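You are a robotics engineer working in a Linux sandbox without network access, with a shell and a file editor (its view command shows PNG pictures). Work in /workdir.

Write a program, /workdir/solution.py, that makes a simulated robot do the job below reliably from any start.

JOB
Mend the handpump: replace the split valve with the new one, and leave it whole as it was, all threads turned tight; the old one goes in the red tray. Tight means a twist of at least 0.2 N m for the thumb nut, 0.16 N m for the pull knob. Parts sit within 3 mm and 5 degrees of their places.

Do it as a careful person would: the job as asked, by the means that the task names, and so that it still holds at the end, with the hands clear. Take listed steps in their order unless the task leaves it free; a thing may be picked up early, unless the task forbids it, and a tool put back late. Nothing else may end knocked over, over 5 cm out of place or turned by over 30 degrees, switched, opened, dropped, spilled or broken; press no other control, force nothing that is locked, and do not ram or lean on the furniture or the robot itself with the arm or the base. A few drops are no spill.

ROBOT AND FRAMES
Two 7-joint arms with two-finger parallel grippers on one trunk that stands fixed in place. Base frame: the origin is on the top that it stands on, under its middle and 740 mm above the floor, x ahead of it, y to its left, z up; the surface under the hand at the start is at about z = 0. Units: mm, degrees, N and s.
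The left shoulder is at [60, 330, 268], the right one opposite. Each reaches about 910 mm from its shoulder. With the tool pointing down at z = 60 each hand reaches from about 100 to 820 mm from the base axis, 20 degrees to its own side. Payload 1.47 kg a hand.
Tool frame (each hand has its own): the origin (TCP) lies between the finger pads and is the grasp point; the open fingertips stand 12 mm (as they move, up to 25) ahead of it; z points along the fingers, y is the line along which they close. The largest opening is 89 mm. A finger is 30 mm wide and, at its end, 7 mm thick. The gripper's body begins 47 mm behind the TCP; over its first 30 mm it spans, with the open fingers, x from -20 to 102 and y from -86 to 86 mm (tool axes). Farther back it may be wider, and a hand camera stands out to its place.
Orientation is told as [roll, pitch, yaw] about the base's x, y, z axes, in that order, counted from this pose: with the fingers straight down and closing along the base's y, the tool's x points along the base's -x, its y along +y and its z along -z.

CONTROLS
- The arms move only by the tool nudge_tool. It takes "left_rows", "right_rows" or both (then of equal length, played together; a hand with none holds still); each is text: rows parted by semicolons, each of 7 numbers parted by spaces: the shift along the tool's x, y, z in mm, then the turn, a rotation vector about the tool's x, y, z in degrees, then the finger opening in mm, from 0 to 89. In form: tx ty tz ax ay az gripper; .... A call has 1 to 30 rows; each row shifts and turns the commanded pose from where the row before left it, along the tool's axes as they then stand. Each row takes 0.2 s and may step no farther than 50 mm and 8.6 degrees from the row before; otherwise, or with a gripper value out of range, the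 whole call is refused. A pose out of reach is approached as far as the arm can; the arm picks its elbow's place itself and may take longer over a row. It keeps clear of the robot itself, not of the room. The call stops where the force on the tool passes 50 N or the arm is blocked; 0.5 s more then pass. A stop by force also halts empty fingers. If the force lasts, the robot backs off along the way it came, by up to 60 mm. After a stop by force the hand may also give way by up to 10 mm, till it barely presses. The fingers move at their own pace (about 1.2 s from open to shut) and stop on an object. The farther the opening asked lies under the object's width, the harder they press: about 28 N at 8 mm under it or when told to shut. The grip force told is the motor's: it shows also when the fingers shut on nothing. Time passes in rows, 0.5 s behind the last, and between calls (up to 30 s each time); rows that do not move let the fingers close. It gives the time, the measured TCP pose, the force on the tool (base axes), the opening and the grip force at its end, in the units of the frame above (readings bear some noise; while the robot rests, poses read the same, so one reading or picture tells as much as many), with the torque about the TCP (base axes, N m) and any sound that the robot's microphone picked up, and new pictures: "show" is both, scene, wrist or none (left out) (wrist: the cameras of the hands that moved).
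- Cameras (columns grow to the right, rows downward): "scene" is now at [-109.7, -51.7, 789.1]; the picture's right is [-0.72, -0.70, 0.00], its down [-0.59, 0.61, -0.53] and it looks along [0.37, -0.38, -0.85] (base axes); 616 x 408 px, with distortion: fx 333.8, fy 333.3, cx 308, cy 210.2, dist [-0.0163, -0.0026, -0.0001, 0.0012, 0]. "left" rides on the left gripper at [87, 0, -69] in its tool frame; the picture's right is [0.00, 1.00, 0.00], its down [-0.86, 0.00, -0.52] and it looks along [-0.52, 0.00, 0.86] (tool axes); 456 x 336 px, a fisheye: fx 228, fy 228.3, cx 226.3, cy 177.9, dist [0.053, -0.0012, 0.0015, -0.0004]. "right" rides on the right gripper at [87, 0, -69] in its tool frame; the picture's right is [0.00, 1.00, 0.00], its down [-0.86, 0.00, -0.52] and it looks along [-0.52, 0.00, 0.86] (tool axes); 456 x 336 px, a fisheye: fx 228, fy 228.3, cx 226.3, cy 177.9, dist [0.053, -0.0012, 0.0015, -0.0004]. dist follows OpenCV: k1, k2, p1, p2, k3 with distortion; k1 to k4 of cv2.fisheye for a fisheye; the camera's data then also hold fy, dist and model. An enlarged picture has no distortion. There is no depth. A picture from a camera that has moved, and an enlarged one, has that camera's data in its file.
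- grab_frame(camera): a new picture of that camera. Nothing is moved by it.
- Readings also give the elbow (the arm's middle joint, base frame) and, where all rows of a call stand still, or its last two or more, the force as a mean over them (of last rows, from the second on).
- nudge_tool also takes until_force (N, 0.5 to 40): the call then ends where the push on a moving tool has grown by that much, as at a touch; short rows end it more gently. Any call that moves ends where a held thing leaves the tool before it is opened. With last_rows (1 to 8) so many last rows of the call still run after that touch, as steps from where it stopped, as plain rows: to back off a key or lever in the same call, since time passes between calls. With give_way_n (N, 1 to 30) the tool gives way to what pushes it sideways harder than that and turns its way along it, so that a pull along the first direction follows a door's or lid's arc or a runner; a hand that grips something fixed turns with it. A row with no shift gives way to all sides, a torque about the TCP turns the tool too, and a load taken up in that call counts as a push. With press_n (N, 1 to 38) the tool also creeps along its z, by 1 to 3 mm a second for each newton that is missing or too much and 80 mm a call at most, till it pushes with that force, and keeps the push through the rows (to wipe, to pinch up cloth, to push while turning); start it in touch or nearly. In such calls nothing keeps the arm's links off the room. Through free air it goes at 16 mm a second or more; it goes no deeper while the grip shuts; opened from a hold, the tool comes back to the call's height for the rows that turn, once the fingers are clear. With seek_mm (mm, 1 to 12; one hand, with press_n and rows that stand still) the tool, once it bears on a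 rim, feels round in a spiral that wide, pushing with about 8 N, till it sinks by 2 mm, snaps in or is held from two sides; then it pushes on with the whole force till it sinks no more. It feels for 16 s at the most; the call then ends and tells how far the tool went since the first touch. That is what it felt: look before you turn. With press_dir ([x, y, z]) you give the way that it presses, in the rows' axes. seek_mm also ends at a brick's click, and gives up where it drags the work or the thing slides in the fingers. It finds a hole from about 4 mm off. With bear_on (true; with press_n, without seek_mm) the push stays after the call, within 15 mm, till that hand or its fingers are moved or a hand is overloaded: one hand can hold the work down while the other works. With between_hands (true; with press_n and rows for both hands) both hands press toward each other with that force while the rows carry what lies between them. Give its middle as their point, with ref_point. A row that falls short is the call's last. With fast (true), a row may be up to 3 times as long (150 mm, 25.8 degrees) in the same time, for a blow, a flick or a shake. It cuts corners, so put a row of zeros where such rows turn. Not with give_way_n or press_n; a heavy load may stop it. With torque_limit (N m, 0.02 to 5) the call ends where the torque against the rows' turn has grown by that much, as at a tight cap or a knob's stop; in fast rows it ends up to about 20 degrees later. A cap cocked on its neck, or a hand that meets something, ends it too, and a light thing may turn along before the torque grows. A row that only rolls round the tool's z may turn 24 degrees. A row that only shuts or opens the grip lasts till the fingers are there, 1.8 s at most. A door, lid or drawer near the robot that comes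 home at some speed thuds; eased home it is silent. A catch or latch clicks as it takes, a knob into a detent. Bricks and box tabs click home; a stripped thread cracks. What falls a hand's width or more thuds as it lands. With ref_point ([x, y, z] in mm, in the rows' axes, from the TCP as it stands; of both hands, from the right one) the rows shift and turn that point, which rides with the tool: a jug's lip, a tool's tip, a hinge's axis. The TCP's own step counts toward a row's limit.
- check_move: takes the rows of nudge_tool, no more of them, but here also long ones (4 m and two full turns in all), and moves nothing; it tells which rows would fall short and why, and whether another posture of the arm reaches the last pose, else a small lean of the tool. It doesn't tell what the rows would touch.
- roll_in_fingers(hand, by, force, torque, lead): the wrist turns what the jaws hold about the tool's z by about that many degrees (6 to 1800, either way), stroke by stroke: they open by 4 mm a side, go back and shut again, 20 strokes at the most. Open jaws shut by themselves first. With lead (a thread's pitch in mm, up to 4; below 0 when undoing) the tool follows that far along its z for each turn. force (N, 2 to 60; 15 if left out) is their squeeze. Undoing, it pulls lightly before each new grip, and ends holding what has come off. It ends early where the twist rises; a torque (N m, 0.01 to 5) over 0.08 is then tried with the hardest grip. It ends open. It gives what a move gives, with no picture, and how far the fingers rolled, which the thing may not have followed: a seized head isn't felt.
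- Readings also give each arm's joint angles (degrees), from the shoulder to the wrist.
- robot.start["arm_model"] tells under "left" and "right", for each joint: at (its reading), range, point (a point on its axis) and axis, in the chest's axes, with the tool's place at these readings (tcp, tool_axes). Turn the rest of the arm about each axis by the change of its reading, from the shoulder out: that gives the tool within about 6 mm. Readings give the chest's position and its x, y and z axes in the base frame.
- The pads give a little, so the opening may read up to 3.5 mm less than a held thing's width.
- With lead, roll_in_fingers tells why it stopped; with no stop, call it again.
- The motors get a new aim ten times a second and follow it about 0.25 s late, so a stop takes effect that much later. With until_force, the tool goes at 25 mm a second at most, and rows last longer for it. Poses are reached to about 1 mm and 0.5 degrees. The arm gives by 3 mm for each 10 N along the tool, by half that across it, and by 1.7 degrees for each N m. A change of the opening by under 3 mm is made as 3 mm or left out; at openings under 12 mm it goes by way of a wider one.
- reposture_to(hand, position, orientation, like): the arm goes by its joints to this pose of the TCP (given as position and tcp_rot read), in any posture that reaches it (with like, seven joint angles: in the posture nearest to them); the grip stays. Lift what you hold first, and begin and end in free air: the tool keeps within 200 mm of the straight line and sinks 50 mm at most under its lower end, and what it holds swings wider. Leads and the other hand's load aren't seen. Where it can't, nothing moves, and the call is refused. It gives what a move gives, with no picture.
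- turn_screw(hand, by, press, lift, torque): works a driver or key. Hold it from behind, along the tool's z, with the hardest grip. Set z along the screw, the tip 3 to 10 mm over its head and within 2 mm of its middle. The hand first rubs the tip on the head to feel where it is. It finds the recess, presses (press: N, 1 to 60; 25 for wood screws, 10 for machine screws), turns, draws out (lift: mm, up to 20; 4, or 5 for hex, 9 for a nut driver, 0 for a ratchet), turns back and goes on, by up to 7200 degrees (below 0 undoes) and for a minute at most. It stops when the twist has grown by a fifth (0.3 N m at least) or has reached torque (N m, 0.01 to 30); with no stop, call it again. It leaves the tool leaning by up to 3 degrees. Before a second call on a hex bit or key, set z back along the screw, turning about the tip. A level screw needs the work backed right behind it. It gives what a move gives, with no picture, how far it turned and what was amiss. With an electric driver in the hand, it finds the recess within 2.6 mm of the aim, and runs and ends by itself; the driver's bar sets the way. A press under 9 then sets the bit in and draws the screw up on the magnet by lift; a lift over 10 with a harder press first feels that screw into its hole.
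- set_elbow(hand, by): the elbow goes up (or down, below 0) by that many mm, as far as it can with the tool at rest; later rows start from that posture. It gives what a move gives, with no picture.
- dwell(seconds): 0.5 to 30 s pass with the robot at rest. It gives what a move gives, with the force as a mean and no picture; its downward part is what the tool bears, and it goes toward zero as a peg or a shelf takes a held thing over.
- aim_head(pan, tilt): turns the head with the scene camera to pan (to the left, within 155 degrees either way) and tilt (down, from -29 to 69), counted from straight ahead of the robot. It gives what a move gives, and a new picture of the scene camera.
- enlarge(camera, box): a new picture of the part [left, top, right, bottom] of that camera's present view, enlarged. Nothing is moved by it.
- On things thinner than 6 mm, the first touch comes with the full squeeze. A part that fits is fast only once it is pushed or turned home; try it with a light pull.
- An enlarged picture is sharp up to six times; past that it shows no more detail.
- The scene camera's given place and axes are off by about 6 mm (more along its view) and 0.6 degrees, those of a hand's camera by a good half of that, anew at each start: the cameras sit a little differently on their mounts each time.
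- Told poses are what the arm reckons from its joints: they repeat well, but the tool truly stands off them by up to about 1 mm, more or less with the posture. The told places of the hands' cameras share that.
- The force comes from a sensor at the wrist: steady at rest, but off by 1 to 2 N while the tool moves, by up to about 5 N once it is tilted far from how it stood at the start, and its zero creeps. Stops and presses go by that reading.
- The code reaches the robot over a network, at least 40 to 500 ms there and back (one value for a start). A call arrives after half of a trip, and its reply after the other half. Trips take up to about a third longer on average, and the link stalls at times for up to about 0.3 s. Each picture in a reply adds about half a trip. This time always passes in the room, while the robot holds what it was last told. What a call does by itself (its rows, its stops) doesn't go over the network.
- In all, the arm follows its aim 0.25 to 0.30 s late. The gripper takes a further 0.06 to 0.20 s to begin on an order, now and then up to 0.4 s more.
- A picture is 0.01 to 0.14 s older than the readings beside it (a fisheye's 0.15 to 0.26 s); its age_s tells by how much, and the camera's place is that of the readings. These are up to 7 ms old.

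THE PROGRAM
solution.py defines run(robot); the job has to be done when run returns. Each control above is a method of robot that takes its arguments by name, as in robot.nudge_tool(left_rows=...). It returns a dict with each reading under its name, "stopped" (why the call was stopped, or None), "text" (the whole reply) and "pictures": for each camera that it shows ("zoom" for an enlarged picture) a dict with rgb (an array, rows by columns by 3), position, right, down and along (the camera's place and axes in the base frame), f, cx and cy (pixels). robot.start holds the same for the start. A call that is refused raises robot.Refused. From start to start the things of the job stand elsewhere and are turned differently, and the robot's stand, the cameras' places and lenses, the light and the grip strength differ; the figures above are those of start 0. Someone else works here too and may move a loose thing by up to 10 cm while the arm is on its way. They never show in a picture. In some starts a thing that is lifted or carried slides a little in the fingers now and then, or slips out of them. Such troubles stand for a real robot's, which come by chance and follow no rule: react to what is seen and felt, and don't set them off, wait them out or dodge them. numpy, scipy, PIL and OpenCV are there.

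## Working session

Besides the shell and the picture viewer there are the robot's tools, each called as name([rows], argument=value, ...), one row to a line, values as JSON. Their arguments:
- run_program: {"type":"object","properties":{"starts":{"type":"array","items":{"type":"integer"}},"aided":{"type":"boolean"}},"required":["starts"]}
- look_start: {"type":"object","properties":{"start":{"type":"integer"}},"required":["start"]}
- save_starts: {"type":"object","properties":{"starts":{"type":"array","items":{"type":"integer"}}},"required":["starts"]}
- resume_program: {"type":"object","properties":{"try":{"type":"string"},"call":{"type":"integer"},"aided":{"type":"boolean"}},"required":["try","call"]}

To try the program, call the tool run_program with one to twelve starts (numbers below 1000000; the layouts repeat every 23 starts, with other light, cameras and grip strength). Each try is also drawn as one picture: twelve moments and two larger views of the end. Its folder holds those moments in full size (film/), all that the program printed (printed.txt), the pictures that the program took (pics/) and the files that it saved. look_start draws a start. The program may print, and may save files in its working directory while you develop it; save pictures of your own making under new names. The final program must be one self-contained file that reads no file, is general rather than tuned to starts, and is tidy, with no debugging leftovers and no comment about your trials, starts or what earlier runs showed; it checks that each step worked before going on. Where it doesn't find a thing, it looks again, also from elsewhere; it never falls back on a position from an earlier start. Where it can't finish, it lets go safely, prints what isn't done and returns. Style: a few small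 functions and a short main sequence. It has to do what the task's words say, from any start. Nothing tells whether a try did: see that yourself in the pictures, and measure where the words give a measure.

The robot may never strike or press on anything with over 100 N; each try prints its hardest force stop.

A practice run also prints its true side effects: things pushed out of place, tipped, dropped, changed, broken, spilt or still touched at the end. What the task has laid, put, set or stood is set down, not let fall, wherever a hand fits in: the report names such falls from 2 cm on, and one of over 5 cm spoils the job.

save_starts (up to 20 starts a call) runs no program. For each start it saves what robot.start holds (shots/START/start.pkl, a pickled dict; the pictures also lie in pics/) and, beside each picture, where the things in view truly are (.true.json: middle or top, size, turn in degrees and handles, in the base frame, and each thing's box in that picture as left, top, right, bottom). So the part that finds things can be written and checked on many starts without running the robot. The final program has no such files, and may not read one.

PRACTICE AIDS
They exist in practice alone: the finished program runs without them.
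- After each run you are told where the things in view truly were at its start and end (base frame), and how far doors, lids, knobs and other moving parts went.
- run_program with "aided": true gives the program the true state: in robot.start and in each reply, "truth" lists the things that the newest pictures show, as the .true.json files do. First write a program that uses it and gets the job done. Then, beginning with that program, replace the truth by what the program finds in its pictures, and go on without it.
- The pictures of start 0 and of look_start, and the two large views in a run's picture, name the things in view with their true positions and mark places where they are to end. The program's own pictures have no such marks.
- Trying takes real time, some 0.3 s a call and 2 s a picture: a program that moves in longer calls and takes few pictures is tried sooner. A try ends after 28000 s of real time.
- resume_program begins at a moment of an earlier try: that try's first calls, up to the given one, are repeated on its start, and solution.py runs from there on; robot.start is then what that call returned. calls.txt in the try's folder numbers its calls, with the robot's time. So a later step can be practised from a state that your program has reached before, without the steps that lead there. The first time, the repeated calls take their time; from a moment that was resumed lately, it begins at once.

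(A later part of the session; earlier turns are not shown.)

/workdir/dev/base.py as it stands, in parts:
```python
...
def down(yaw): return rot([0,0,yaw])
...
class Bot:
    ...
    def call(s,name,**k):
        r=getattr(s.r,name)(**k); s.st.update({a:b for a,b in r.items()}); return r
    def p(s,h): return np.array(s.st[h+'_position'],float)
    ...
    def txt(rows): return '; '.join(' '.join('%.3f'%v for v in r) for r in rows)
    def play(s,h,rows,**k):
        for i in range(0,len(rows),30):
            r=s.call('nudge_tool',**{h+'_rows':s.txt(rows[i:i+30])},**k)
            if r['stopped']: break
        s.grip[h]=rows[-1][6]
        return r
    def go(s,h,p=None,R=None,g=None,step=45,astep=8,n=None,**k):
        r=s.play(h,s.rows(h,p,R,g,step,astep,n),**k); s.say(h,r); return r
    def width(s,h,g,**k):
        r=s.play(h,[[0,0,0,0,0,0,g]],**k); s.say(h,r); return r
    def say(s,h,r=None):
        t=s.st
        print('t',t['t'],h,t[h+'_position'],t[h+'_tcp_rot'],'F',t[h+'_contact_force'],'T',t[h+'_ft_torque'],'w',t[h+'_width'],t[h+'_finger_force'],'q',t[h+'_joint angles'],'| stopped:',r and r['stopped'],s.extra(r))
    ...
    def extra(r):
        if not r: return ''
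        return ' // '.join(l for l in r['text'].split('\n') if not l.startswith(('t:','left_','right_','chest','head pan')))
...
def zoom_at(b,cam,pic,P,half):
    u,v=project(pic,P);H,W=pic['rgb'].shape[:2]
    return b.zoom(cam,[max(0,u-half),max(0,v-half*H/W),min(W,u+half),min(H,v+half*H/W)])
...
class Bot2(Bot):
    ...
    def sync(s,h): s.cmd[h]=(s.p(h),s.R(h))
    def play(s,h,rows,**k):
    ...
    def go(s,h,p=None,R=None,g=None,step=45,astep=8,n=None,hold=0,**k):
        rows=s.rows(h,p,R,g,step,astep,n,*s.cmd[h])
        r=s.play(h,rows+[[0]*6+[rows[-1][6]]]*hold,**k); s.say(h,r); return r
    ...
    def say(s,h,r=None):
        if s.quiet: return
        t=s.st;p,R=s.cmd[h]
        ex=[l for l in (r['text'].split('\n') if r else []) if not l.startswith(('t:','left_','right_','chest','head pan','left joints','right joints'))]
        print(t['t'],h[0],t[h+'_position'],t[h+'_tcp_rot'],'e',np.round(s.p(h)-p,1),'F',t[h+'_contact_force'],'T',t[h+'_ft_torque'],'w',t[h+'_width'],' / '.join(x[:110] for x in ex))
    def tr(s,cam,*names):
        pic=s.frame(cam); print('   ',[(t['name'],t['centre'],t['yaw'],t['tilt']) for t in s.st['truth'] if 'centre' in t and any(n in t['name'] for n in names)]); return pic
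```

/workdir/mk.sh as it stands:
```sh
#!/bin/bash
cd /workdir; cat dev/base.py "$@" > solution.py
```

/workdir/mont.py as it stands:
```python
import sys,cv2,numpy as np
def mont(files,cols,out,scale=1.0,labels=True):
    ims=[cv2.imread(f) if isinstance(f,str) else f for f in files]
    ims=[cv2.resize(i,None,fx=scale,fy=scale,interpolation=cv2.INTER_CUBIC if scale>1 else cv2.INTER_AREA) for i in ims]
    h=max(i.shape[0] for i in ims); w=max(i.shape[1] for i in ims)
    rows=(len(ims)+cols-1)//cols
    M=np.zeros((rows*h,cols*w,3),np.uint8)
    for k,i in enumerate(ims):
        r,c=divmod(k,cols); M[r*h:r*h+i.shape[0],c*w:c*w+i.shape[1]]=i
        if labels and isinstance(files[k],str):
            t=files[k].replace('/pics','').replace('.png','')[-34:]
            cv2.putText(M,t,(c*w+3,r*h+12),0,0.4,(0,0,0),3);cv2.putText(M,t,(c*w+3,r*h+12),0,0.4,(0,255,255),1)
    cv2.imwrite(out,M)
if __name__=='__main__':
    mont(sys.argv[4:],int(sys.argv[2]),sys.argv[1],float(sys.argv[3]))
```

resume_program(try="009_start2", call=110, aided=true)

```text
start 2: the program ran to its end; ended at 415 s after 56 calls; force stops 0; side effects: lift worn was dropped, not set down; picture: runs/012_start2/film.png
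truly, at the start (base frame, mm): new valve middle [230.0, -87.0, 10.0], turned 90.0 degrees; pump barrel middle [180.0, 30.0, 62.0], turned -90.0 degrees; spout head middle [158.0, 30.0, 111.0], turned -90.0 degrees; red gasket middle [180.0, 30.0, 136.0], turned -90.0 degrees; guide plate middle [180.0, 30.0, 151.0], turned -90.0 degrees; thumb nut middle [180.0, 82.0, 155.0], turned -90.0 degrees; thumb nut middle [180.0, -22.0, 155.0], turned -90.0 degrees; pull knob middle [180.0, 30.0, 197.0], turned -90.0 degrees; red tray top [111.0, -170.0, 4.0], turned -10.0 degrees; leaflet middle [445.0, 280.0, 133.0], turned -83.0 degrees
truly, at the end (base frame, mm): new valve middle [235.0, -75.0, 10.0], turned 90.0 degrees; pump barrel middle [299.0, 30.0, 34.0], turned -57.0 degrees; pump plunger middle [273.0, 190.0, 72.0], turned -90.0 degrees; spout head middle [251.0, 190.0, 23.0], turned -89.0 degrees; red gasket middle [273.0, 190.0, 48.0], turned -89.0 degrees; guide plate middle [273.0, 190.0, 62.0], turned -90.0 degrees; thumb nut middle [119.0, 149.0, 8.0], turned -157.0 degrees; thumb nut middle [171.0, 159.0, 8.0], turned -158.0 degrees; pull knob middle [272.0, 190.0, 154.0], turned -90.0 degrees; split valve middle [116.0, -163.0, 14.0], turned 54.0 degrees; red tray top [111.0, -170.0, 4.0], turned -10.0 degrees; red tray middle [111.0, -170.0, 12.0], turned -10.0 degrees; leaflet middle [445.0, 280.0, 133.0], turned -83.0 degrees; comb frame middle [220.0, 474.0, 60.0], turned -90.0 degrees
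 0.0, 0.0] T [-0.01, 0.05, -0.01] w 26.5 
356.2 l [179.6, 28.6, 98.7] [0.1, 0.2, 56.7] e [-0.4 -1.4 -1.3] F [0.4, 0.0, 0.3] T [0.0, 0.06, 0.0] w 26.5 
359.8 l [179.6, 28.1, 58.6] [0.1, 0.2, 56.7] e [-0.4 -1.9 -1.4] F [-0.1, 0.1, 0.0] T [-0.02, -0.01, 0.0] w 26.5 
362.2 l [179.7, 28.1, 58.6] [0.1, 0.2, 56.7] e [-0.3 -1.9 -1.4] F [0.4, 0.0, 0.0] T [0.02, 0.07, -0.01] w 16.0 
364.8 l [179.7, 27.7, 78.2] [0.0, 0.3, 56.7] e [-0.3 -2.3 -1.8] F [0.4, -0.1, -0.7] T [0.01, 0.06, -0.01] w 16.0 
367.4 l [179.6, 28.8, 239.0] [0.0, 0.3, 56.6] e [-0.4 -1.2 -1. ] F [0.0, 0.2, -0.5] T [-0.04, 0.0, -0.01] w 16.0 
    [('new valve', [230.0, -87.0, 10.0], 90.0, 0), ('split valve', [181.0, 30.0, 214.0], -90.0, 0)]
370.8 l [122.1, -137.3, 225.2] [0.0, 0.4, 81.9] e [-23.5 -67.7  79.8] F [0.2, -0.3, -0.5] T [0.05, 0.02, 0.0] w 16.0 left hand out of reach, approached as far as the arm can: row 1 (row 1: the arm would meet the other arm; shor
389.0 l [121.6, -138.2, 225.3] [0.0, 0.4, 81.8] e [ 10.6  31.8 195.3] F [0.4, -0.1, -0.4] T [0.01, 0.06, 0.0] w 15.5 
390.4 l [121.6, -138.2, 225.3] [0.0, 0.4, 81.8] e [ 10.6  31.8 195.3] F [0.4, -0.1, 0.1] T [0.01, 0.06, -0.01] w 29.5 heard: thud
394.1 l [240.4, -54.4, 218.8] [0.5, 0.1, 159.8] e [10.4 32.6 -1.2] F [0.2, -0.3, 0.0] T [0.04, 0.02, -0.01] w 39.5 
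    [('new valve', [230.0, -87.0, 10.0], 90.0, 0), ('split valve', [116.0, -163.0, 14.0], 54.0, 0)]
397.4 l [240.6, -55.9, 35.0] [0.5, 0.0, 160.1] e [10.6 31.1 -1. ] F [0.4, 0.0, 1.6] T [0.07, 0.01, -0.01] w 39.5 
399.0 l [240.4, -56.2, 35.8] [0.5, 0.0, 160.0] e [10.4 30.8 -0.2] F [0.3, -1.0, 2.7] T [-0.03, 0.12, -0.01] w 5.2 
404.3 l [191.0, 62.4, 238.0] [-0.2, 0.5, 57.1] e [11.  32.4 -2. ] F [0.5, -0.5, 0.0] T [0.09, 0.09, 0.0] w 5.2 
409.1 l [191.4, 61.1, 148.6] [0.0, 0.3, 56.8] e [11.4 31.1  0. ] F [2.0, -1.6, 0.7] T [0.07, 0.08, -0.03] w 4.8 stopped in row 11 (left hand): the force on the tool changed by as much as was asked; the commanded pose now l
410.4 l [191.4, 61.1, 148.8] [0.0, 0.3, 56.8] e [11.4 31.1  0. ] F [0.9, -0.7, 0.5] T [0.06, 0.04, -0.01] w 4.8 stopped in row 3 (left hand): the force on the tool changed by as much as was asked; the commanded pose now li
    [('new valve', [235.0, -75.0, 10.0], 90.0, 0), ('split valve', [116.0, -163.0, 14.0], 54.0, 0)]
412.4 l [196.0, 57.4, 151.2] [-0.2, 0.5, 57.2] e [16.  27.4  2.4] F [12.4, -11.4, 1.0] T [0.16, 0.25, -0.08] w 23.2 
    [('new valve', [235.0, -75.0, 10.0], 90.0, 0), ('split valve', [116.0, -163.0, 14.0], 54.0, 0)]
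```

```bash
cd /workdir; head -c 1900 runs/012*/printed.txt; tail -1 runs/012*/calls.txt;  python3 mont.py view/a.png 4 0.9 $(ls runs/012_start2/pics/*zoom*.png | tail -3) $(ls runs/012_start2/pics/*left.png | tail -1)
```

```text
308.7 r [424.2, -117.2, 254.4] [0.0, -35.9, 148.9] e [-0.8  0.5 -0.3] F [-0.6, 0.1, 1.9] T [-0.08, -0.2, 0.03] w 88.8 
315.6 l [269.2, 187.7, 176.6] [-0.3, 0.3, -0.1] e [-0.8 -2.3 -1.4] F [0.0, 0.0, -8.0] T [-0.02, -0.02, 0.0] w 39.5 
317.0 l [270.2, 188.7, 174.5] [-0.3, 0.2, -0.1] e [ 0.2 -1.3 -1.5] F [0.3, -0.1, -7.8] T [0.01, 0.03, -0.01] w 39.5 
318.4 l [270.1, 188.0, 172.3] [-0.3, 0.2, -0.1] e [ 0.1 -2.  -1.7] F [0.4, 0.2, -8.3] T [-0.03, 0.05, 0.0] w 39.5 
319.7 l [270.1, 187.9, 171.7] [-0.3, 0.2, -0.1] e [ 0.1 -2.1 -0.3] F [0.7, 0.6, -5.6] T [-0.03, 0.04, -0.01] w 39.5 
321.1 l [269.9, 188.2, 170.8] [-0.3, 0.1, -0.1] e [-0.1 -1.8  0.8] F [1.5, 0.0, -1.7] T [-0.02, 0.0, 0.0] w 39.5 
322.5 l [270.1, 188.2, 170.7] [-0.3, 0.2, -0.1] e [ 0.1 -1.8  2.7] F [0.7, 0.2, 2.4] T [0.0, 0.05, -0.01] w 39.5 
323.9 l [270.9, 187.8, 170.1] [-0.3, 0.3, 0.0] e [ 0.9 -2.2  4.1] F [0.6, 0.6, 7.1] T [0.07, 0.09, -0.01] w 39.5 
    [('pump plunger', [273.0, 189.0, 72.0], -90.0, 2), ('spout head', [251.0, 190.0, 23.0], -89.0, 0), ('red gasket', [273.0, 190.0, 48.0], -89.0, 0), ('guide plate', [273.0, 190.0, 62.0], -90.0, 0), ('pull knob', [271.0, 188.0, 154.0], -90.0, 2)]
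326.9 l [270.4, 188.0, 170.6] [-0.2, 0.3, -0.1] e [ 0.4 -2.   4.6] F [0.2, 0.1, -0.4] T [-0.02, 0.03, 0.0] w 59.5 
330.7 l [179.8, 29.2, 259.4] [-0.2, 0.0, 57.0] e [-0.2 -0.8 -0.6] F [0.5, 0.0, -0.4] T [-0.01, 0.07, -0.01] w 69.5 
333.1 l [179.9, 28.5, 101.5] [-0.2, 0.2, 56.8] e [-0.1 -1.5 -0.5] F [0.6, 0.2, 0.0] T [-0.03, 0.1, -0.01] w 69.5 
334.6 l [179.9, 28.4, 101.3] [-0.2, 0.3, 56.8] e [-0.1 -1.6 -0.7] F [0.4, 0.1, 0.1] T [0.0, 0.08, 0.0] w 52.0 
340.4 l [299.5, 27.7, 78.7] [-0.1, 0.3, 89.8] e [-0.5 -2.3 -1.3] F [0.6, -0.4, -2.2] T [0.02, 0.09, 0.0] w 52.0 
341.8 l [299.5, 28.0, 77.1] [-0.1, 0.2, 89.8] e [-0.5 -2.  -0.9] F [0.5, -0.3, -2.2] T [0.04, 0.08, 0.0] w 52.0 
343.2 l [299.6, 27.8, 75.0] [-0.1, 0.2, 89.8166 414.5 s grab_frame
```

View /workdir/view/a.png

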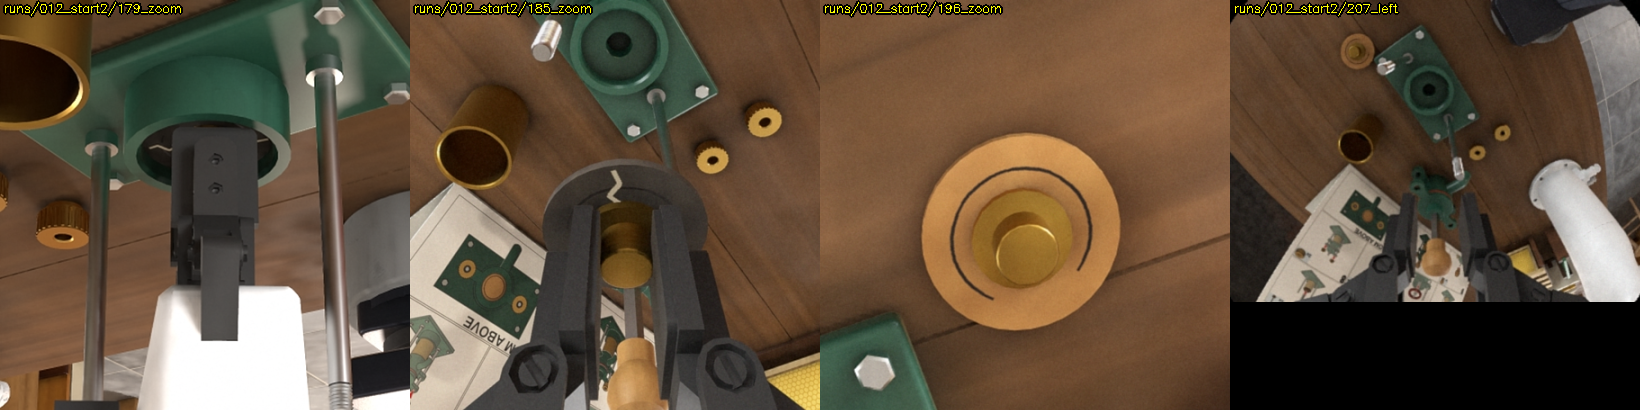

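```bash
cd /workdir; cat > dev/e10.py <<'E'
BASE={'left':np.array([60,330.]),'right':np.array([60,-330.])}
def wrap(a): return (a+180)%360-180
def phi(h,p,yaw):
    d=np.array(p[:2])-BASE[h]; return wrap(yaw-np.degrees(np.arctan2(d[1],d[0]))-180)
def polar_path(h,p0,f0,p1,f1,n=None):
    a=[np.array(p[:2])-BASE[h] for p in(p0,p1)]
    r=[np.linalg.norm(x) for x in a];az=[np.degrees(np.arctan2(x[1],x[0])) for x in a]
    n=n or 6
    out=[]
    for t in np.linspace(0,1,n+1)[1:]:
        A=az[0]+t*(az[1]-az[0]);rr=r[0]+t*(r[1]-r[0])
        out.append((np.r_[BASE[h]+rr*np.array([np.cos(np.radians(A)),np.sin(np.radians(A))]),p0[2]+t*(p1[2]-p0[2])],A+180+f0+t*(f1-f0)))
    return out
def rows_of(p,yaw,way,g):
    out=[]
    for q,y in way:
        out.append([*(down(yaw).T@(np.array(q)-p)),0,0,-wrap(y-yaw),g]);p,yaw=np.array(q,float),y
    return out
def run(robot):
    b=Bot2(robot)
    HOME={'left':[330,480,420],'right':[330,-480,420]}
    AWAY={'left':[130,640,420],'right':[130,-640,420]}
    def to(h,p,f):
        way=polar_path(h,b.p(h),phi(h,b.p(h),b.st[h+'_tcp_rot'][2]),p,f,25)
        r=b.play(h,rows_of(b.p(h),b.st[h+'_tcp_rot'][2],way,60)); b.sync(h)
        r=b.call('set_elbow',hand=h,by=200); print(h,b.p(h),b.st[h+'_joint angles'],b.st[h+'_elbow'],b.extra(r)[:150])
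    def chk(h,p,yaw,zs,swing=0):
        f=phi(h,p,yaw); p0=b.p(h);y0=b.st[h+'_tcp_rot'][2]
        way=polar_path(h,p0,phi(h,p0,y0),[*p,zs[0]],f)
        way+=[([*p,z],yaw) for z in zs[1:]]
        if swing: way+=[([*p,zs[-1]],yaw+s) for s in(swing,-swing,swing,-swing)]
        t=robot.check_move(**{h+'_rows':b.txt(rows_of(p0,y0,way,34))})['text']
        return '%d(f%d):'%(wrap(yaw),f)+('ok' if 'every row' in t else t.split('short: ')[1].replace('the arm would meet ','').replace('another posture of the arm reaches the last pose','AP')[:90])
    for h,o in(('right','left'),('left','right')):
        to(o,AWAY[o],0); to(h,HOME[h],0)
        for name,P,Y in(('A',(177,-205),-45),('B',(247,-276),-45),('C',(180,30),-90),('D',(134,-35),45),('E',(64,-106),45),('F',(120,-30),90),('G',(64,-177),45)):
            u=np.array([np.cos(np.radians(Y)),np.sin(np.radians(Y))])
            print(h,name)
            for s in(1,-1): print('   nut',s,*[chk(h,np.array(P)+52*s*u,Y+k,[300,176],48) for k in(0,180)],sep=' | ')
            print('   valve',*[chk(h,P,Y+k,[300,150,56]) for k in(33,-33,147,213)],sep=' | ')
E
./mk.sh dev/e10.py
```

```text
(no output)
```

run_program(starts=[13], aided=true)

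```text
start 13: the program crashed; ended at 0 s after 1 calls; force stops 0; side effects: none; picture: runs/013_start13/film.png
truly, at the start (base frame, mm): new valve middle [269.0, 119.0, 10.0], turned 121.0 degrees; pump barrel middle [120.0, -30.0, 62.0], turned 90.0 degrees; spout head middle [142.0, -30.0, 111.0], turned 90.0 degrees; red gasket middle [120.0, -30.0, 136.0], turned 90.0 degrees; guide plate middle [120.0, -30.0, 151.0], turned 90.0 degrees; thumb nut middle [120.0, -82.0, 155.0], turned 90.0 degrees; thumb nut middle [120.0, 22.0, 155.0], turned 90.0 degrees; pull knob middle [120.0, -30.0, 197.0], turned 90.0 degrees; red tray top [113.0, 123.0, 4.0], turned 72.0 degrees
truly, at the end (base frame, mm): new valve middle [269.0, 119.0, 10.0], turned 121.0 degrees; pump barrel middle [120.0, -30.0, 62.0], turned 90.0 degrees; spout head middle [142.0, -30.0, 111.0], turned 90.0 degrees; red gasket middle [120.0, -30.0, 136.0], turned 90.0 degrees; guide plate middle [120.0, -30.0, 151.0], turned 90.0 degrees; thumb nut middle [120.0, -82.0, 155.0], turned 90.0 degrees; thumb nut middle [120.0, 22.0, 155.0], turned 90.0 degrees; pull knob middle [120.0, -30.0, 197.0], turned 90.0 degrees; red tray top [113.0, 123.0, 4.0], turned 72.0 degrees
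Traceback (most recent call last):
  File "solution.py", line 138, in run
    to(o,AWAY[o],0); to(h,HOME[h],0)
    ~~^^^^^^^^^^^^^
  File "solution.py", line 128, in to
    r=b.play(h,rows_of(b.p(h),b.st[h+'_tcp_rot'][2],way,60)); b.sync(h)
  File "solution.py", line 86, in play
    r=super().play(h,rows,**k)
  File "solution.py", line 32, in play
    r=s.call('nudge_tool',**{h+'_rows':s.txt(rows[i:i+30])},**k)
  File "solution.py", line 14, in call
    r=getattr(s.r,name)(**k); s.st.update({a:b for a,b in r.items()}); return r
Refused: row 1 steps farther than a row can; nothing moved
```

```bash
cd /workdir; cat runs/013*/printed.txt | sed 's/short by 0.0 mm and/by/g; s/ degrees/d/g; s/ mm and 0.0d/mm/g; s/short by//g; s/(row [0-9]*: /(/g; s/the robot.s body/body/g' | cut -c1-330
```

```text
Traceback (most recent call last):
  File "solution.py", line 138, in run
    to(o,AWAY[o],0); to(h,HOME[h],0)
    ~~^^^^^^^^^^^^^
  File "solution.py", line 128, in to
    r=b.play(h,rows_of(b.p(h),b.st[h+'_tcp_rot'][2],way,60)); b.sync(h)
  File "solution.py", line 86, in play
    r=super().play(h,rows,**k)
  File "solution.py", line 32, in play
    r=s.call('nudge_tool',**{h+'_rows':s.txt(rows[i:i+30])},**k)
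  File "solution.py", line 14, in call
    r=getattr(s.r,name)(**k); s.st.update({a:b for a,b in r.items()}); return r
Refused: row 1 steps farther than a row can; nothing moved
```

```bash
cd /workdir; sed -i "s/,p,f,25)/,p,f,45)/" dev/e10.py; ./mk.sh dev/e10.py
```

```text
(no output)
```

run_program(starts=[13], aided=true)

```text
start 13: the program ran to its end; ended at 83 s after 124 calls; force stops 0; side effects: none; picture: runs/014_start13/film.png
truly, at the start (base frame, mm): new valve middle [269.0, 119.0, 10.0], turned 121.0 degrees; pump barrel middle [120.0, -30.0, 62.0], turned 90.0 degrees; spout head middle [142.0, -30.0, 111.0], turned 90.0 degrees; red gasket middle [120.0, -30.0, 136.0], turned 90.0 degrees; guide plate middle [120.0, -30.0, 151.0], turned 90.0 degrees; thumb nut middle [120.0, -82.0, 155.0], turned 90.0 degrees; thumb nut middle [120.0, 22.0, 155.0], turned 90.0 degrees; pull knob middle [120.0, -30.0, 197.0], turned 90.0 degrees; red tray top [113.0, 123.0, 4.0], turned 72.0 degrees
truly, at the end (base frame, mm): new valve middle [269.0, 119.0, 10.0], turned 121.0 degrees; pump barrel middle [120.0, -30.0, 62.0], turned 90.0 degrees; spout head middle [142.0, -30.0, 111.0], turned 90.0 degrees; red gasket middle [120.0, -30.0, 136.0], turned 90.0 degrees; guide plate middle [120.0, -30.0, 151.0], turned 90.0 degrees; thumb nut middle [120.0, -82.0, 155.0], turned 90.0 degrees; thumb nut middle [120.0, 22.0, 155.0], turned 90.0 degrees; pull knob middle [120.0, -30.0, 197.0], turned 90.0 degrees; red tray top [113.0, 123.0, 4.0], turned 72.0 degrees; comb frame middle [80.0, -582.0, 60.0], turned 90.0 degrees; comb frame middle [80.0, -546.0, 60.0], turned 90.0 degrees; end wall middle [172.0, -651.0,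 53.0], turned 90.0 degrees; yellow front wall middle [108.0, -697.0, 53.0], turned 0.0 degrees; end wall middle [44.0, -651.0, 53.0], turned 90.0 degrees; comb frame middle [80.0, -510.0, 60.0], turned 90.0 degrees; white long wall middle [108.0, -739.0, 53.0], turned 0.0 degrees
35(f25):row 6 (row 6: the arm is stretched; short by 49.0 mm and 3.0 degrees; AP)
   nut | -1 | -45(f-149):row 7, 8, 9, 10, 11 (row 7: the other arm; short by 120.0 mm and 0.0 degrees; no clear pos | 135(f30):row 7, 8, 9, 10, 11 (row 7: the other arm; short by 120.0 mm and 0.0 degrees; no clear pos
   valve | -12(f-119):row 6, 7, 8 (row 6: the other arm; short by 4.0 mm and 1.0 degrees; AP) | -78(f174):row 7, 8 (row 7: the other arm; short by 90.0 mm and 0.0 degrees; AP) | 102(f-5):row 7, 8 (row 7: the other arm; short by 91.0 mm and 0.0 degrees; AP) | 168(f60):ok
left C
   nut | 1 | -90(f161):ok | 90(f-18):ok
   nut | -1 | -90(f154):ok | 90(f-25):ok
   valve | -57(f-168):ok | -123(f125):ok | 57(f-54):ok | 123(f11):ok
left D
   nut | 1 | 45(f-63):ok | -135(f116):ok
   nut | -1 | 45(f-50):ok | -135(f129):ok
   valve | 78(f-23):ok | 12(f-89):ok | -168(f90):ok | -102(f156):ok
left E
   nut | 1 | 45(f-50):ok | -135(f129):ok
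   nut | -1 | 45(f-41):row 6, 7, 8, 9, 10, 11 (row 6: the other arm; short by 128.0 mm and 21.0 degrees; AP) | -135(f138):row 6, 7, 8, 9, 10, 11 (row 6: the robot's body; short by 38.0 mm and 1.0 degrees; no clea
   valve | 78(f-12):row 6, 7, 8 (row 6: the other arm; short by 54.0 mm and 8.0 degrees; AP) | 12(f-78):row 6, 7 (row 6: the other arm; short by 11.0 mm and 2.0 degrees; AP) | -168(f101):row 6, 7, 8 (row 6: the other arm; short by 12.0 mm and 0.0 degrees; AP) | -102(f167):ok
left F
   nut | 1 | 90(f-11):ok | -90(f168):ok
   nut | -1 | 90(f-8):row 7 (row 7: the other arm; short by 98.0 mm and 0.0 degrees; AP) | -90(f171):ok
   valve | 123(f23):ok | 57(f-42):ok | -123(f137):ok | -57(f-156):ok
left G
   nut | 1 | 45(f-49):row 6, 7, 8, 9, 10, 11 (row 6: the other arm; short by 68.0 mm and 12.0 degrees; AP) | -135(f130):row 6, 7, 8, 9, 10, 11 (row 6: the other arm; short by 11.0 mm and 0.0 degrees; no clear p
   nut | -1 | 45(f-41):row 6, 7, 8, 9, 10, 11 (row 6: the other arm; short by 170.0 mm and 24.0 degrees; no clear | -135(f138):row 6, 7, 8, 9, 10, 11 (row 6: the other arm; short by 133.0 mm and 2.0 degrees; no clear 
   valve | 78(f-12):row 6, 7, 8 (row 6: the other arm; short by 97.0 mm and 12.0 degrees; no clear posture rea | 12(f-78):row 6, 7, 8 (row 6: the other arm; short by 125.0 mm and 23.0 degrees; no clear posture re | -168(f101):row 6, 7, 8 (row 6: the other arm; short by 70.0 mm and 1.0 degrees; no clear posture reac | -102(f167):row 6, 7, 8 (row 6: the robot's body; short by 73.0 mm and 3.0 degrees; no clear posture r
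```

```bash
cd /workdir; cat runs/014*/printed.txt | head -42| sed 's/short by 0.0 mm and/by/g; s/ degrees/d/g; s/ mm and 0.0d/mm/g; s/short by//g; s/(row [0-9]*: /(/g; s/the robot.s body/body/g; s/no clear p[a-z ]*/NP/g' | cut -c1-300
```

```text
left [129.8 639.3 422.1] [-65.7, -28.0, -7.8, 110.9, -3.6, 97.0, 4.5] [16.0, 249.0, 551.1] left hand out of reach, approached as far as the arm can: row 1
right [ 330.1 -480.4  419.1] [-18.7, -29.8, -7.0, 112.7, -3.2, 96.8, 4.0] [-37.0, -303.9, 547.9] right hand out of reach, approached as far as the arm can: row 1
right A
   nut | 1 | -45(f105):ok | 135(f-74):ok
   nut | -1 | -45(f71):ok | 135(f-108):ok
   valve | -12(f121):ok | -78(f55):ok | 102(f-124):ok | 168(f-58):ok
right B
   nut | 1 | -45(f130):ok | 135(f-49):ok
   nut | -1 | -45(f103):ok | 135(f-76):ok
   valve | -12(f151):ok | -78(f85):ok | 102(f-94):ok | 168(f-28):ok
right C
   nut | 1 | -90(f21):ok | 90(f-158):ok
   nut | -1 | -90(f16):ok | 90(f-163):ok
   valve | -57(f51):ok | -123(f-14):ok | 57(f165):ok | 123(f-128):ok
right D
   nut | 1 | 45(f153):ok | -135(f-26):ok
   nut | -1 | 45(f143):ok | -135(f-36):ok
   valve | 78(f-177):ok | 12(f116):ok | -168(f-63):ok | -102(f2):ok
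right E
   nut | 1 | 45(f143):ok | -135(f-36):ok
   nut | -1 | 45(f125):ok | -135(f-54):ok
   valve | 78(f169):ok | 12(f103):ok | -168(f-76):ok | -102(f-10):ok
right F
   nut | 1 | 90(f-170):ok | -90(f9):ok
   nut | -1 | 90(f-166):ok | -90(f13):ok
   valve | 123(f-135):ok | 57(f158):ok | -123(f-21):ok | -57(f44):ok
right G
   nut | 1 | 45(f147):ok | -135(f-32):ok
   nut | -1 | 45(f119):row 7, 8, 9, 10, 11 (body;  75.0mm; NP| -135(f-60):row 7, 8, 9, 10, 11 (body;  65.0mm; NP
   valve | 78(f169):row 7, 8 (body;  90.0mm; NP| 12(f103):row 8 (joint 2, 4 at its end (1 is at the shoulder);  23.0 mm and 0.0 degre | -168(f-76):row 8 (joint 2, 4 at its end (1 is at the shoulder);  23.0 mm and 0.0 degre | -102(f-10):row 8 (joint 2, 4 at its end (1 is at the shoulder);  23.0 mm an
right [ 128.  -637.9  418.8] [-50.9, -30.1, -17.6, 111.6, -8.7, 97.4, 10.0] [-18.0, -259.1, 547.2] right hand out of reach, approached as far as the arm can: row 1
left [329.7 480.2 421.8] [-45.3, -29.8, 10.5, 111.9, 5.3, 97.7, -6.7] [-4.0, 252.0, 548.0] left hand out of reach, approached as far as the arm can: row 1
left A
   nut | 1 | -45(f-150):row 7, 8, 9, 10, 11 (the other arm;  110.0mm; NP| 135(f29):row 7, 8, 9, 10, 11 (the other arm;  110.0mm; NP
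   nut | -1 | -45(f-144):row 6, 7, 8, 9, 10, 11 (the other arm;  40.0 mm and 10.0d; no clear  | 135(f35):row 6, 7, 8, 9, 10, 11 (the other arm;  41.0 mm and 3.0d; NP
   valve | -12(f-114):row 6, 7, 8 (the other arm;  32.0 mm and 7.0d; NP| -78(f179):row 6, 7, 8 (the other arm;  29.0 mm and 2.0d; NP| 102(f0):row 6, 7, 8 (the other arm;  32.0 mm and 3.0d; NP| 168(f65):row 6, 7, 8 (the other arm;  12.0mm; NP
left B
   nut | 1 | -45(f-154):row 6, 8, 9, 10, 11 (the arm is stretched;  50.0 mm and 10.0d; AP) | 135(f25):row 6 (the arm is stretched;  49.0 mm and 3.0d; AP)
   nut | -1 | -45(f-149):row 7, 8, 9, 10, 11 (the other arm;  120.0mm; NP| 135(f30):row 7, 8, 9, 10, 11 (the other arm;  120.0mm; NP
   valve | -12(f-119):row 6, 7, 8 (the other arm;  4.0 mm and 1.0d; AP) | -78(f174):row 7, 8 (the other arm;  90.0mm; AP) | 102(f-5):row 7, 8 (the other arm;  91.0mm; AP) | 168(f60):ok
left C
   nut | 1 | -90(f161):ok | 90(f-18):ok
```

```bash
cd /workdir; grep -n -E " 36[5-9]\.| 37[01]\." runs/012*/calls.txt; python3 - <<'E'
s=open('dev/base.py').read()
s+='''
class Bot3(Bot2):
    def to(s,h,p,yaw=None,g=None,step=45,fine=False,say=False,**k):
        q=s.quiet; s.quiet=True
        R=s.cmd[h][1] if yaw is None else down(yaw)
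        for i in range(4 if fine else 1):
            r=s.go(h,p,R,g=g,step=step,**k)
            if r['stopped'] and 'until_force' in k: break
            e=s.p(h)-s.cmd[h][0]
            if 'out of reach' in r['text'] or r['stopped']: s.quiet=q; s.say(h,r); raise RuntimeError('blocked')
            s.cmd[h]=(s.cmd[h][0]+e*(.8 if fine else .5),s.cmd[h][1])
            if np.linalg.norm(e)<.4: break
        s.quiet=q
        if say: print('(%d)'%i,np.round(s.p(h)-p,1),end=' '); s.say(h,r)
        return r
'''
open('dev/base.py','w').write(s)
E
cat > dev/e11.py <<'E'
def run(robot):
    b=Bot3(robot)
    P=np.array([180,30,0.]); h='left'; b.grip[h]=5
    b.cmd[h]=(b.p(h),down(57))
    def Z(xy,z): return np.array([xy[0],xy[1],z],float)
    r=b.call('reposture_to',hand='right',position=[450,-600,500],orientation=[0,0,150]); b.sync('right'); b.say('right',r)
    b.to(h,[111,-150,240],100)
    b.to(h,[111,-160,50])
    b.to(h,[111,-160,30],step=2,until_force=3,say=True)
    b.width(h,30)
    b.to(h,[111,-160,220])
    b.to(h,[230,-87,220],160,g=40)
    b.to(h,[230,-87,50],step=25,fine=True,say=True)
    b.to(h,[230,-87,36],step=7,say=True)
    b.width(h,5)
    b.to(h,[230,-87,240])
    b.to(h,Z(P,240),57,fine=True,say=True)
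    b.to(h,Z(P,75),step=10,fine=True,say=True)
    b.to(h,Z(P,55),step=2,until_force=3,say=True)
    b.width(h,26)
    b.to(h,Z(P,240),step=20)
    b.tr(h,'valve')
    b.to(h,[299,30,240],90,g=70)
    b.to(h,[299,30,76],step=25,fine=True,say=True)
    b.width(h,40)
    b.to(h,[299,30,260])
    b.to(h,Z(P,260),57)
    pic=b.tr(h,'barrel'); zoom_at(b,h,pic,Z(P,200),100)
    b.to(h,Z(P,120),step=15,fine=True,say=True)
    b.to(h,Z(P,98),step=2,until_force=6,say=True)
    b.width(h,66)
    b.to(h,Z(P,260),step=25)
    b.tr(h,'barrel')
    b.to(h,[272,190,260],0,g=60)
    b.to(h,[272,190,165],step=20,fine=True,say=True)
    b.width(h,20)
    b.to(h,[272,190,185],step=4,say=True)
    b.to(h,[272,190,360],step=20)
    b.to(h,Z(P,360),step=15)
    b.to(h,Z(P,335),step=10,fine=True,say=True)
    pic=b.tr(h,'head','gasket','plate','plunger','knob'); zoom_at(b,h,pic,Z(P,200),70)
E
./mk.sh dev/e11.py
```

```text
144:144 367.4 s nudge_tool
145:145 367.6 s grab_frame
146:146 368.0 s enlarge
147:147 369.8 s nudge_tool
148:148 370.8 s nudge_tool
```

resume_program(try="012_start2", call=146, aided=true)

```text
start 2: the program crashed; ended at 373 s after 2 calls; force stops 0; side effects: lift worn is still touched; picture: runs/015_start2/film.png
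truly, at the start (base frame, mm): new valve middle [230.0, -87.0, 10.0], turned 90.0 degrees; pump barrel middle [180.0, 30.0, 62.0], turned -90.0 degrees; spout head middle [158.0, 30.0, 111.0], turned -90.0 degrees; red gasket middle [180.0, 30.0, 136.0], turned -90.0 degrees; guide plate middle [180.0, 30.0, 151.0], turned -90.0 degrees; thumb nut middle [180.0, 82.0, 155.0], turned -90.0 degrees; thumb nut middle [180.0, -22.0, 155.0], turned -90.0 degrees; pull knob middle [180.0, 30.0, 197.0], turned -90.0 degrees; red tray top [111.0, -170.0, 4.0], turned -10.0 degrees; leaflet middle [445.0, 280.0, 133.0], turned -83.0 degrees
truly, at the end (base frame, mm): new valve middle [230.0, -87.0, 10.0], turned 90.0 degrees; pump barrel middle [299.0, 30.0, 34.0], turned -57.0 degrees; pump plunger middle [273.0, 190.0, 72.0], turned -90.0 degrees; spout head middle [251.0, 190.0, 23.0], turned -89.0 degrees; red gasket middle [273.0, 190.0, 48.0], turned -89.0 degrees; guide plate middle [273.0, 190.0, 62.0], turned -90.0 degrees; thumb nut middle [119.0, 149.0, 8.0], turned -157.0 degrees; thumb nut middle [171.0, 159.0, 8.0], turned -158.0 degrees; pull knob middle [272.0, 190.0, 154.0], turned -90.0 degrees; split valve middle [130.0, -98.0, 216.0], turned -59.0 degrees; red tray top [111.0, -170.0, 4.0], turned -10.0 degrees; red tray middle [111.0, -170.0, 12.0], turned -10.0 degrees
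370.8 r [451.3, -599.0, 499.3] [0.0, 0.1, 150.0] e [0. 0. 0.] F [0.2, 0.5, 0.2] T [-0.07, 0.02, 0.0] w 88.8 
372.6 l [129.8, -100.4, 240.7] [0.1, 0.6, 88.0] e [ -50.1 -129.1    2. ] F [0.4, 0.0, -0.5] T [0.0, 0.07, -0.01] w 16.0 left hand out of reach, approached as far as the arm can: row 5 (row 5: the arm would meet the other arm; shor
Traceback (most recent call last):
  File "solution.py", line 125, in run
    b.to(h,[111,-150,240],100)
    ~~~~^^^^^^^^^^^^^^^^^^^^^^
  File "solution.py", line 113, in to
    if 'out of reach' in r['text'] or r['stopped']: s.quiet=q; s.say(h,r); raise RuntimeError('blocked')
                                                                           ^^^^^^^^^^^^^^^^^^^^^^^^^^^^^
RuntimeError: blocked
```

```bash
cd /workdir; head -c 900 runs/015*/printed.txt; tail -1 runs/015*/calls.txt;  python3 mont.py view/a.png 4 0.9 $(ls runs/015_start2/pics/*zoom*.png | tail -2) $(ls runs/015_start2/pics/*left.png | tail -2)
```

```text
370.8 r [451.3, -599.0, 499.3] [0.0, 0.1, 150.0] e [0. 0. 0.] F [0.2, 0.5, 0.2] T [-0.07, 0.02, 0.0] w 88.8 
372.6 l [129.8, -100.4, 240.7] [0.1, 0.6, 88.0] e [ -50.1 -129.1    2. ] F [0.4, 0.0, -0.5] T [0.0, 0.07, -0.01] w 16.0 left hand out of reach, approached as far as the arm can: row 5 (row 5: the arm would meet the other arm; shor
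Traceback (most recent call last):
  File "solution.py", line 125, in run
    b.to(h,[111,-150,240],100)
    ~~~~^^^^^^^^^^^^^^^^^^^^^^
  File "solution.py", line 113, in to
    if 'out of reach' in r['text'] or r['stopped']: s.quiet=q; s.say(h,r); raise RuntimeError('blocked')
```

View /workdir/view/a.png

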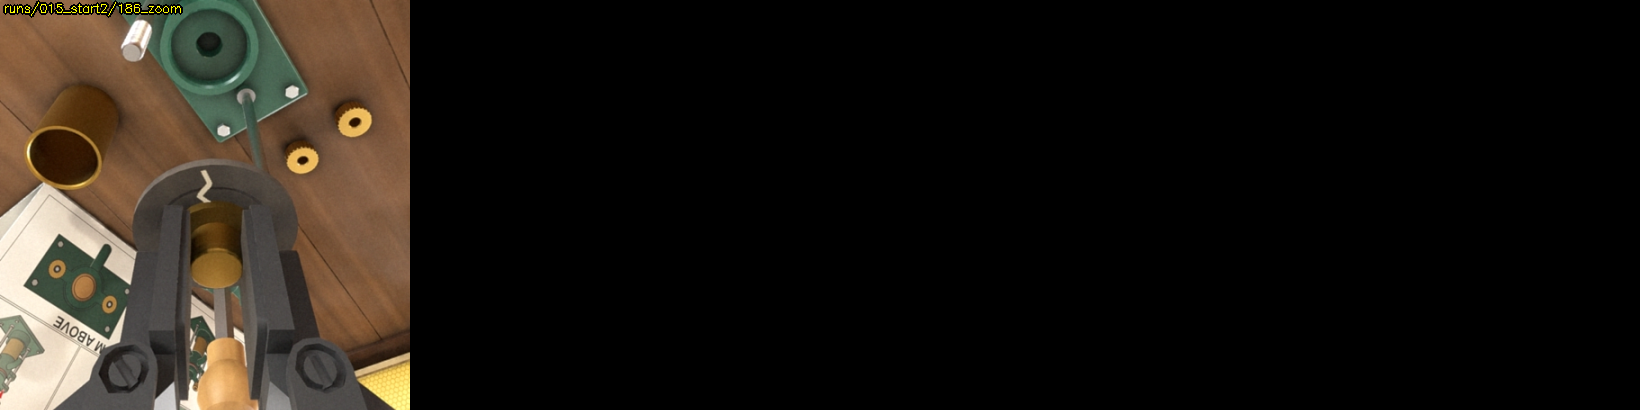

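```bash
cd /workdir; sed -i "s/\[111,-150,240\],100/[330,-120,240],150/; s/\[111,-160,/[330,-120,/" dev/e11.py; ./mk.sh dev/e11.py
```

```text
(no output)
```

resume_program(try="012_start2", call=146, aided=true)

```text
start 2: the program ran to its end; ended at 459 s after 55 calls; force stops 0; side effects: lift knob is still touched; picture: runs/016_start2/film.png
truly, at the start (base frame, mm): new valve middle [230.0, -87.0, 10.0], turned 90.0 degrees; pump barrel middle [180.0, 30.0, 62.0], turned -90.0 degrees; spout head middle [158.0, 30.0, 111.0], turned -90.0 degrees; red gasket middle [180.0, 30.0, 136.0], turned -90.0 degrees; guide plate middle [180.0, 30.0, 151.0], turned -90.0 degrees; thumb nut middle [180.0, 82.0, 155.0], turned -90.0 degrees; thumb nut middle [180.0, -22.0, 155.0], turned -90.0 degrees; pull knob middle [180.0, 30.0, 197.0], turned -90.0 degrees; red tray top [111.0, -170.0, 4.0], turned -10.0 degrees; leaflet middle [445.0, 280.0, 133.0], turned -83.0 degrees
truly, at the end (base frame, mm): new valve middle [180.0, 31.0, 34.0], turned -13.0 degrees; pump barrel middle [179.0, 29.0, 62.0], turned -90.0 degrees; pump plunger middle [183.0, 30.0, 242.0], turned -90.0 degrees; spout head middle [162.0, 29.0, 191.0], turned -89.0 degrees; red gasket middle [183.0, 30.0, 217.0], turned -89.0 degrees; guide plate middle [183.0, 29.0, 231.0], turned -90.0 degrees; thumb nut middle [119.0, 149.0, 8.0], turned -157.0 degrees; thumb nut middle [171.0, 159.0, 8.0], turned -158.0 degrees; pull knob middle [181.0, 30.0, 324.0], turned -90.0 degrees; split valve middle [329.0, -120.0, 10.0], turned 3.0 degrees; red tray top [111.0, -170.0, 4.0], turned -10.0 degrees; red tray middle [111.0, -170.0, 12.0], turned -10.0 degrees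; leaflet middle [445.0, 280.0, 133.0], turned -83.0 degrees
.6] e [ 0.3  0.  -0.1] F [0.4, -0.3, -0.2] T [0.04, 0.05, 0.0] w 39.5 
391.7 l [230.5, -87.0, 35.7] [0.5, 0.2, 159.6] e [ 0.2  0.  -0.3] F [0.2, -0.2, -0.1] T [0.01, 0.05, 0.0] w 15.5 
(3) [-0.8 -0.3 -0.8] 399.9 l [179.2, 29.7, 239.2] [0.0, 0.4, 57.1] e [-0.2 -0.1 -0.2] F [0.7, -0.4, -0.4] T [0.05, 0.1, -0.01] w 15.5 
(3) [0.1 0.6 0. ] 407.2 l [180.1, 30.6, 75.0] [0.0, 0.5, 57.1] e [0.  0.1 0. ] F [0.2, -0.3, -0.7] T [0.05, 0.03, -0.01] w 15.5 
(0) [-0.2  0.1  5. ] 410.0 l [179.8, 30.1, 60.0] [0.0, 0.4, 57.1] e [-0.2 -0.   0. ] F [0.3, -0.2, -0.1] T [0.02, 0.06, 0.0] w 15.5 stopped in row 10 (left hand): the force on the tool changed by as much as was asked; the commanded pose now l
411.2 l [179.8, 30.1, 59.9] [0.0, 0.4, 57.1] e [-0.2 -0.  -0.1] F [0.4, -0.3, 0.3] T [0.04, 0.06, 0.0] w 25.5 
    [('new valve', [180.0, 31.0, 34.0], -13.0, 0), ('split valve', [329.0, -120.0, 10.0], 3.0, 0)]
(3) [-0.2  0.9  0.1] 421.5 l [298.8, 30.9, 76.1] [-0.1, 0.3, 89.8] e [-0.   0.2  0. ] F [0.4, -0.1, -0.2] T [0.02, 0.07, 0.0] w 70.5 
423.2 l [299.1, 30.8, 76.2] [-0.1, 0.3, 89.9] e [0.3 0.1 0.1] F [1.4, -0.4, 0.2] T [0.05, 0.08, 0.0] w 52.0 
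    [('pump barrel', [179.0, 30.0, 218.0], -90.0, 0)]
(1) [ 0.  -0.2  0.2] 431.3 l [180.0, 29.8, 120.2] [0.0, 0.4, 57.0] e [ 0. -0.  0.] F [0.4, -0.2, -2.2] T [0.03, 0.05, 0.0] w 52.0 
(0) [-0.1  0.2  6.1] 434.4 l [179.9, 30.2, 104.1] [0.0, 0.4, 57.0] e [-0.1  0.2  0. ] F [0.2, -0.3, -2.3] T [0.04, 0.03, 0.0] w 52.0 stopped in row 12 (left hand): the force on the tool changed by as much as was asked; the commanded pose now l
435.8 l [180.0, 30.0, 104.2] [0.0, 0.4, 57.0] e [0.  0.  0.1] F [0.4, -0.4, 0.0] T [0.06, 0.06, 0.0] w 65.5 
    [('pump barrel', [179.0, 29.0, 62.0], -90.0, 0)]
(3) [-0.5  0.8 -0.2] 445.7 l [271.5, 190.8, 164.8] [-0.5, 0.1, 0.1] e [-0.1  0.2 -0. ] F [0.4, -0.1, 0.3] T [0.02, 0.06, 0.0] w 59.5 
447.5 l [271.5, 190.8, 165.0] [-0.5, 0.1, 0.1] e [-0.1  0.2  0.2] F [0.6, -0.3, 0.9] T [0.03, 0.07, 0.0] w 39.2 
(0) [ 0.1 -0.1 -0.6] 449.5 l [272.1, 189.9, 184.4] [-0.3, 0.1, -0.1] e [ 0.1 -0.1 -0.3] F [0.3, 0.0, -8.2] T [0.0, 0.01, 0.0] w 39.2 
(1) [-0.2 -0.3 -0.1] 457.8 l [179.8, 29.7, 334.9] [-0.3, 0.1, -0.1] e [-0.  -0.1 -0. ] F [0.3, -0.2, -7.9] T [0.02, 0.04, 0.01] w 39.2 
    [('pump plunger', [183.0, 30.0, 242.0], -90.0, 2), ('spout head', [162.0, 29.0, 191.0], -89.0, 1), ('red gasket', [183.0, 30.0, 217.0], -89.0, 1), ('guide plate', [183.0, 29.0, 231.0], -90.0, 1), ('pull knob', [181.0, 30.0, 324.0], -90.0, 2)]
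```

```bash
cd /workdir; head -c 700 runs/016*/printed.txt; tail -1 runs/016*/calls.txt;  python3 mont.py view/a.png 4 0.9 $(ls runs/016_start2/pics/*zoom*.png | tail -2) $(ls runs/016_start2/pics/*left.png | tail -2)
```

```text
370.8 r [451.5, -599.7, 498.5] [-0.2, 0.0, 150.1] e [0. 0. 0.] F [0.2, 0.3, 0.2] T [-0.04, 0.02, 0.0] w 88.8 
(0) [-0.1 -0.4  4.5] 378.7 l [329.9, -120.4, 34.5] [0.2, 0.2, 149.8] e [-0.  -0.3 -0. ] F [0.4, -0.1, 0.4] T [0.02, 0.07, -0.01] w 16.0 stopped in row 10 (left hand): the force on the tool changed by as much as was asked; the commanded pose now l
380.1 l [329.9, -120.4, 34.4] [0.2, 0.2, 149.8] e [-0.  -0.3 -0.1] F [0.4, -0.1, 0.2] T [0.02, 0.06, 0.0] w 29.5 
(3) [-0.5  0.3  0.6] 388.7 l [229.5, -86.7, 50.6] [0.5, 0.2, 159.6] e [-0.1  0.1  0.1] F [0.6, -0.4, 0.0] T [0.05, 0.09, -0.01] w 39.5 
(0) [ 0.6  0.  -0.1] 390.1 l [230.6, -87.0, 35.9] [0.5, 0.2, 159.6] e [ 0.3  0.  -0.1] F [0.4201 458.4 s enlarge
```

View /workdir/view/a.png

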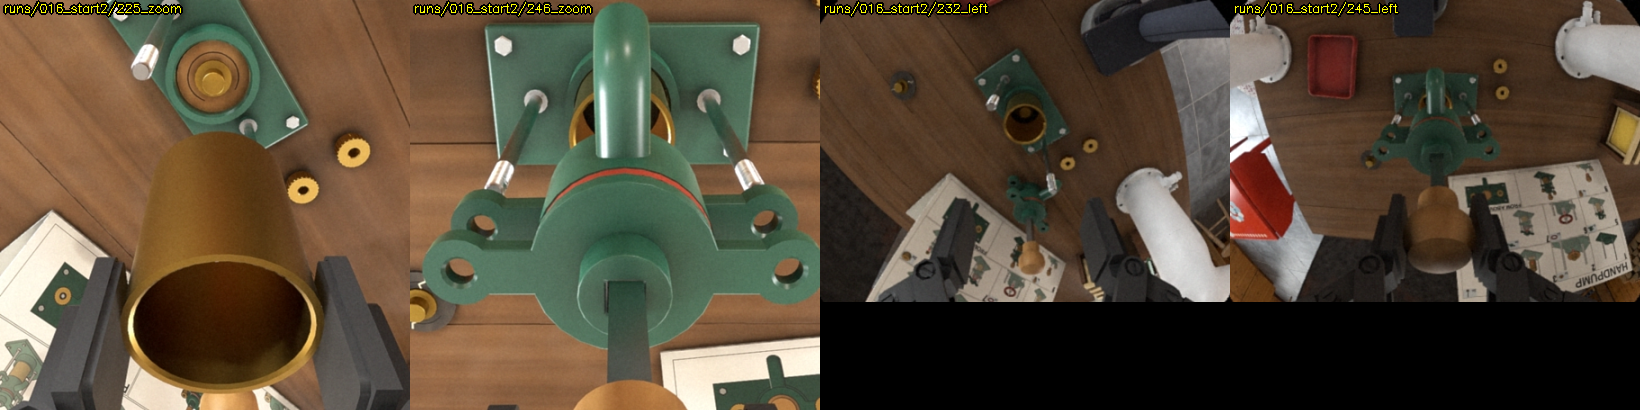

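```bash
cd /workdir; cat > dev/e12.py <<'E'
def run(robot):
    b=Bot3(robot)
    P=np.array([180,30,0.]); h='left'; b.grip[h]=20
    b.cmd[h]=(b.p(h),down(0))
    def Z(xy,z): return np.array([xy[0],xy[1],z],float)
    names=('head','gasket','plate','plunger','knob')
    b.to(h,[177.3,30,330],step=10,say=True)
    for z in(305,280,265,250,250,225,200):
        b.to(h,Z(b.cmd[h][0],z),step=2,until_force=4,say=True,hold=0)
        if z in(305,250,200): b.tr(h,*names)
    b.width(h,60)
    b.to(h,Z(P,280))
    b.tr(h,*names)
    G,O=15,33
    N=P+[0,52,0]
    b.to(h,[119,149,280],90,g=40)
    b.to(h,[119,149,45],step=25,fine=True)
    b.to(h,[119,149,31],step=7,say=True)
    b.width(h,G)
    b.to(h,[119,149,250])
    b.to(h,Z(N,250),138)
    pic=b.tr(h,'nut'); zoom_at(b,h,pic,Z(N,210),60)
    b.to(h,Z(N,203),step=10,fine=True,say=True)
    b.to(h,Z(N,175),step=2,until_force=4,say=True)
    b.tr(h,'nut')
    for i in range(34):
        rows=[[0,0,0,0,0,0,G],[0,0,1.5,0,0,0,G]] if i==0 else [[0,0,0,0,0,0,O]]+[[0,0,0,0,0,-24,O]]*4+[[0,0,0,0,0,0,G]]
        b.play(h,rows)
        s=b.st['t']; y0=b.st[h+'_tcp_rot'][2]
        r=b.play(h,[[0,0,.083,0,0,24,G]]*4,torque_limit=.12);t=b.st
        print(i,t[h+'_position'],t[h+'_tcp_rot'][2],'F',t[h+'_contact_force'],'T',t[h+'_ft_torque'][2],r['stopped'],'sim',round(b.st['t']-s,1))
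        if i in(1,8): b.tr(h,'nut')
        if r['stopped']: print(r['text'][-400:]); break
    b.tr(h,'nut')
E
./mk.sh dev/e12.py
```

```text
(no output)
```

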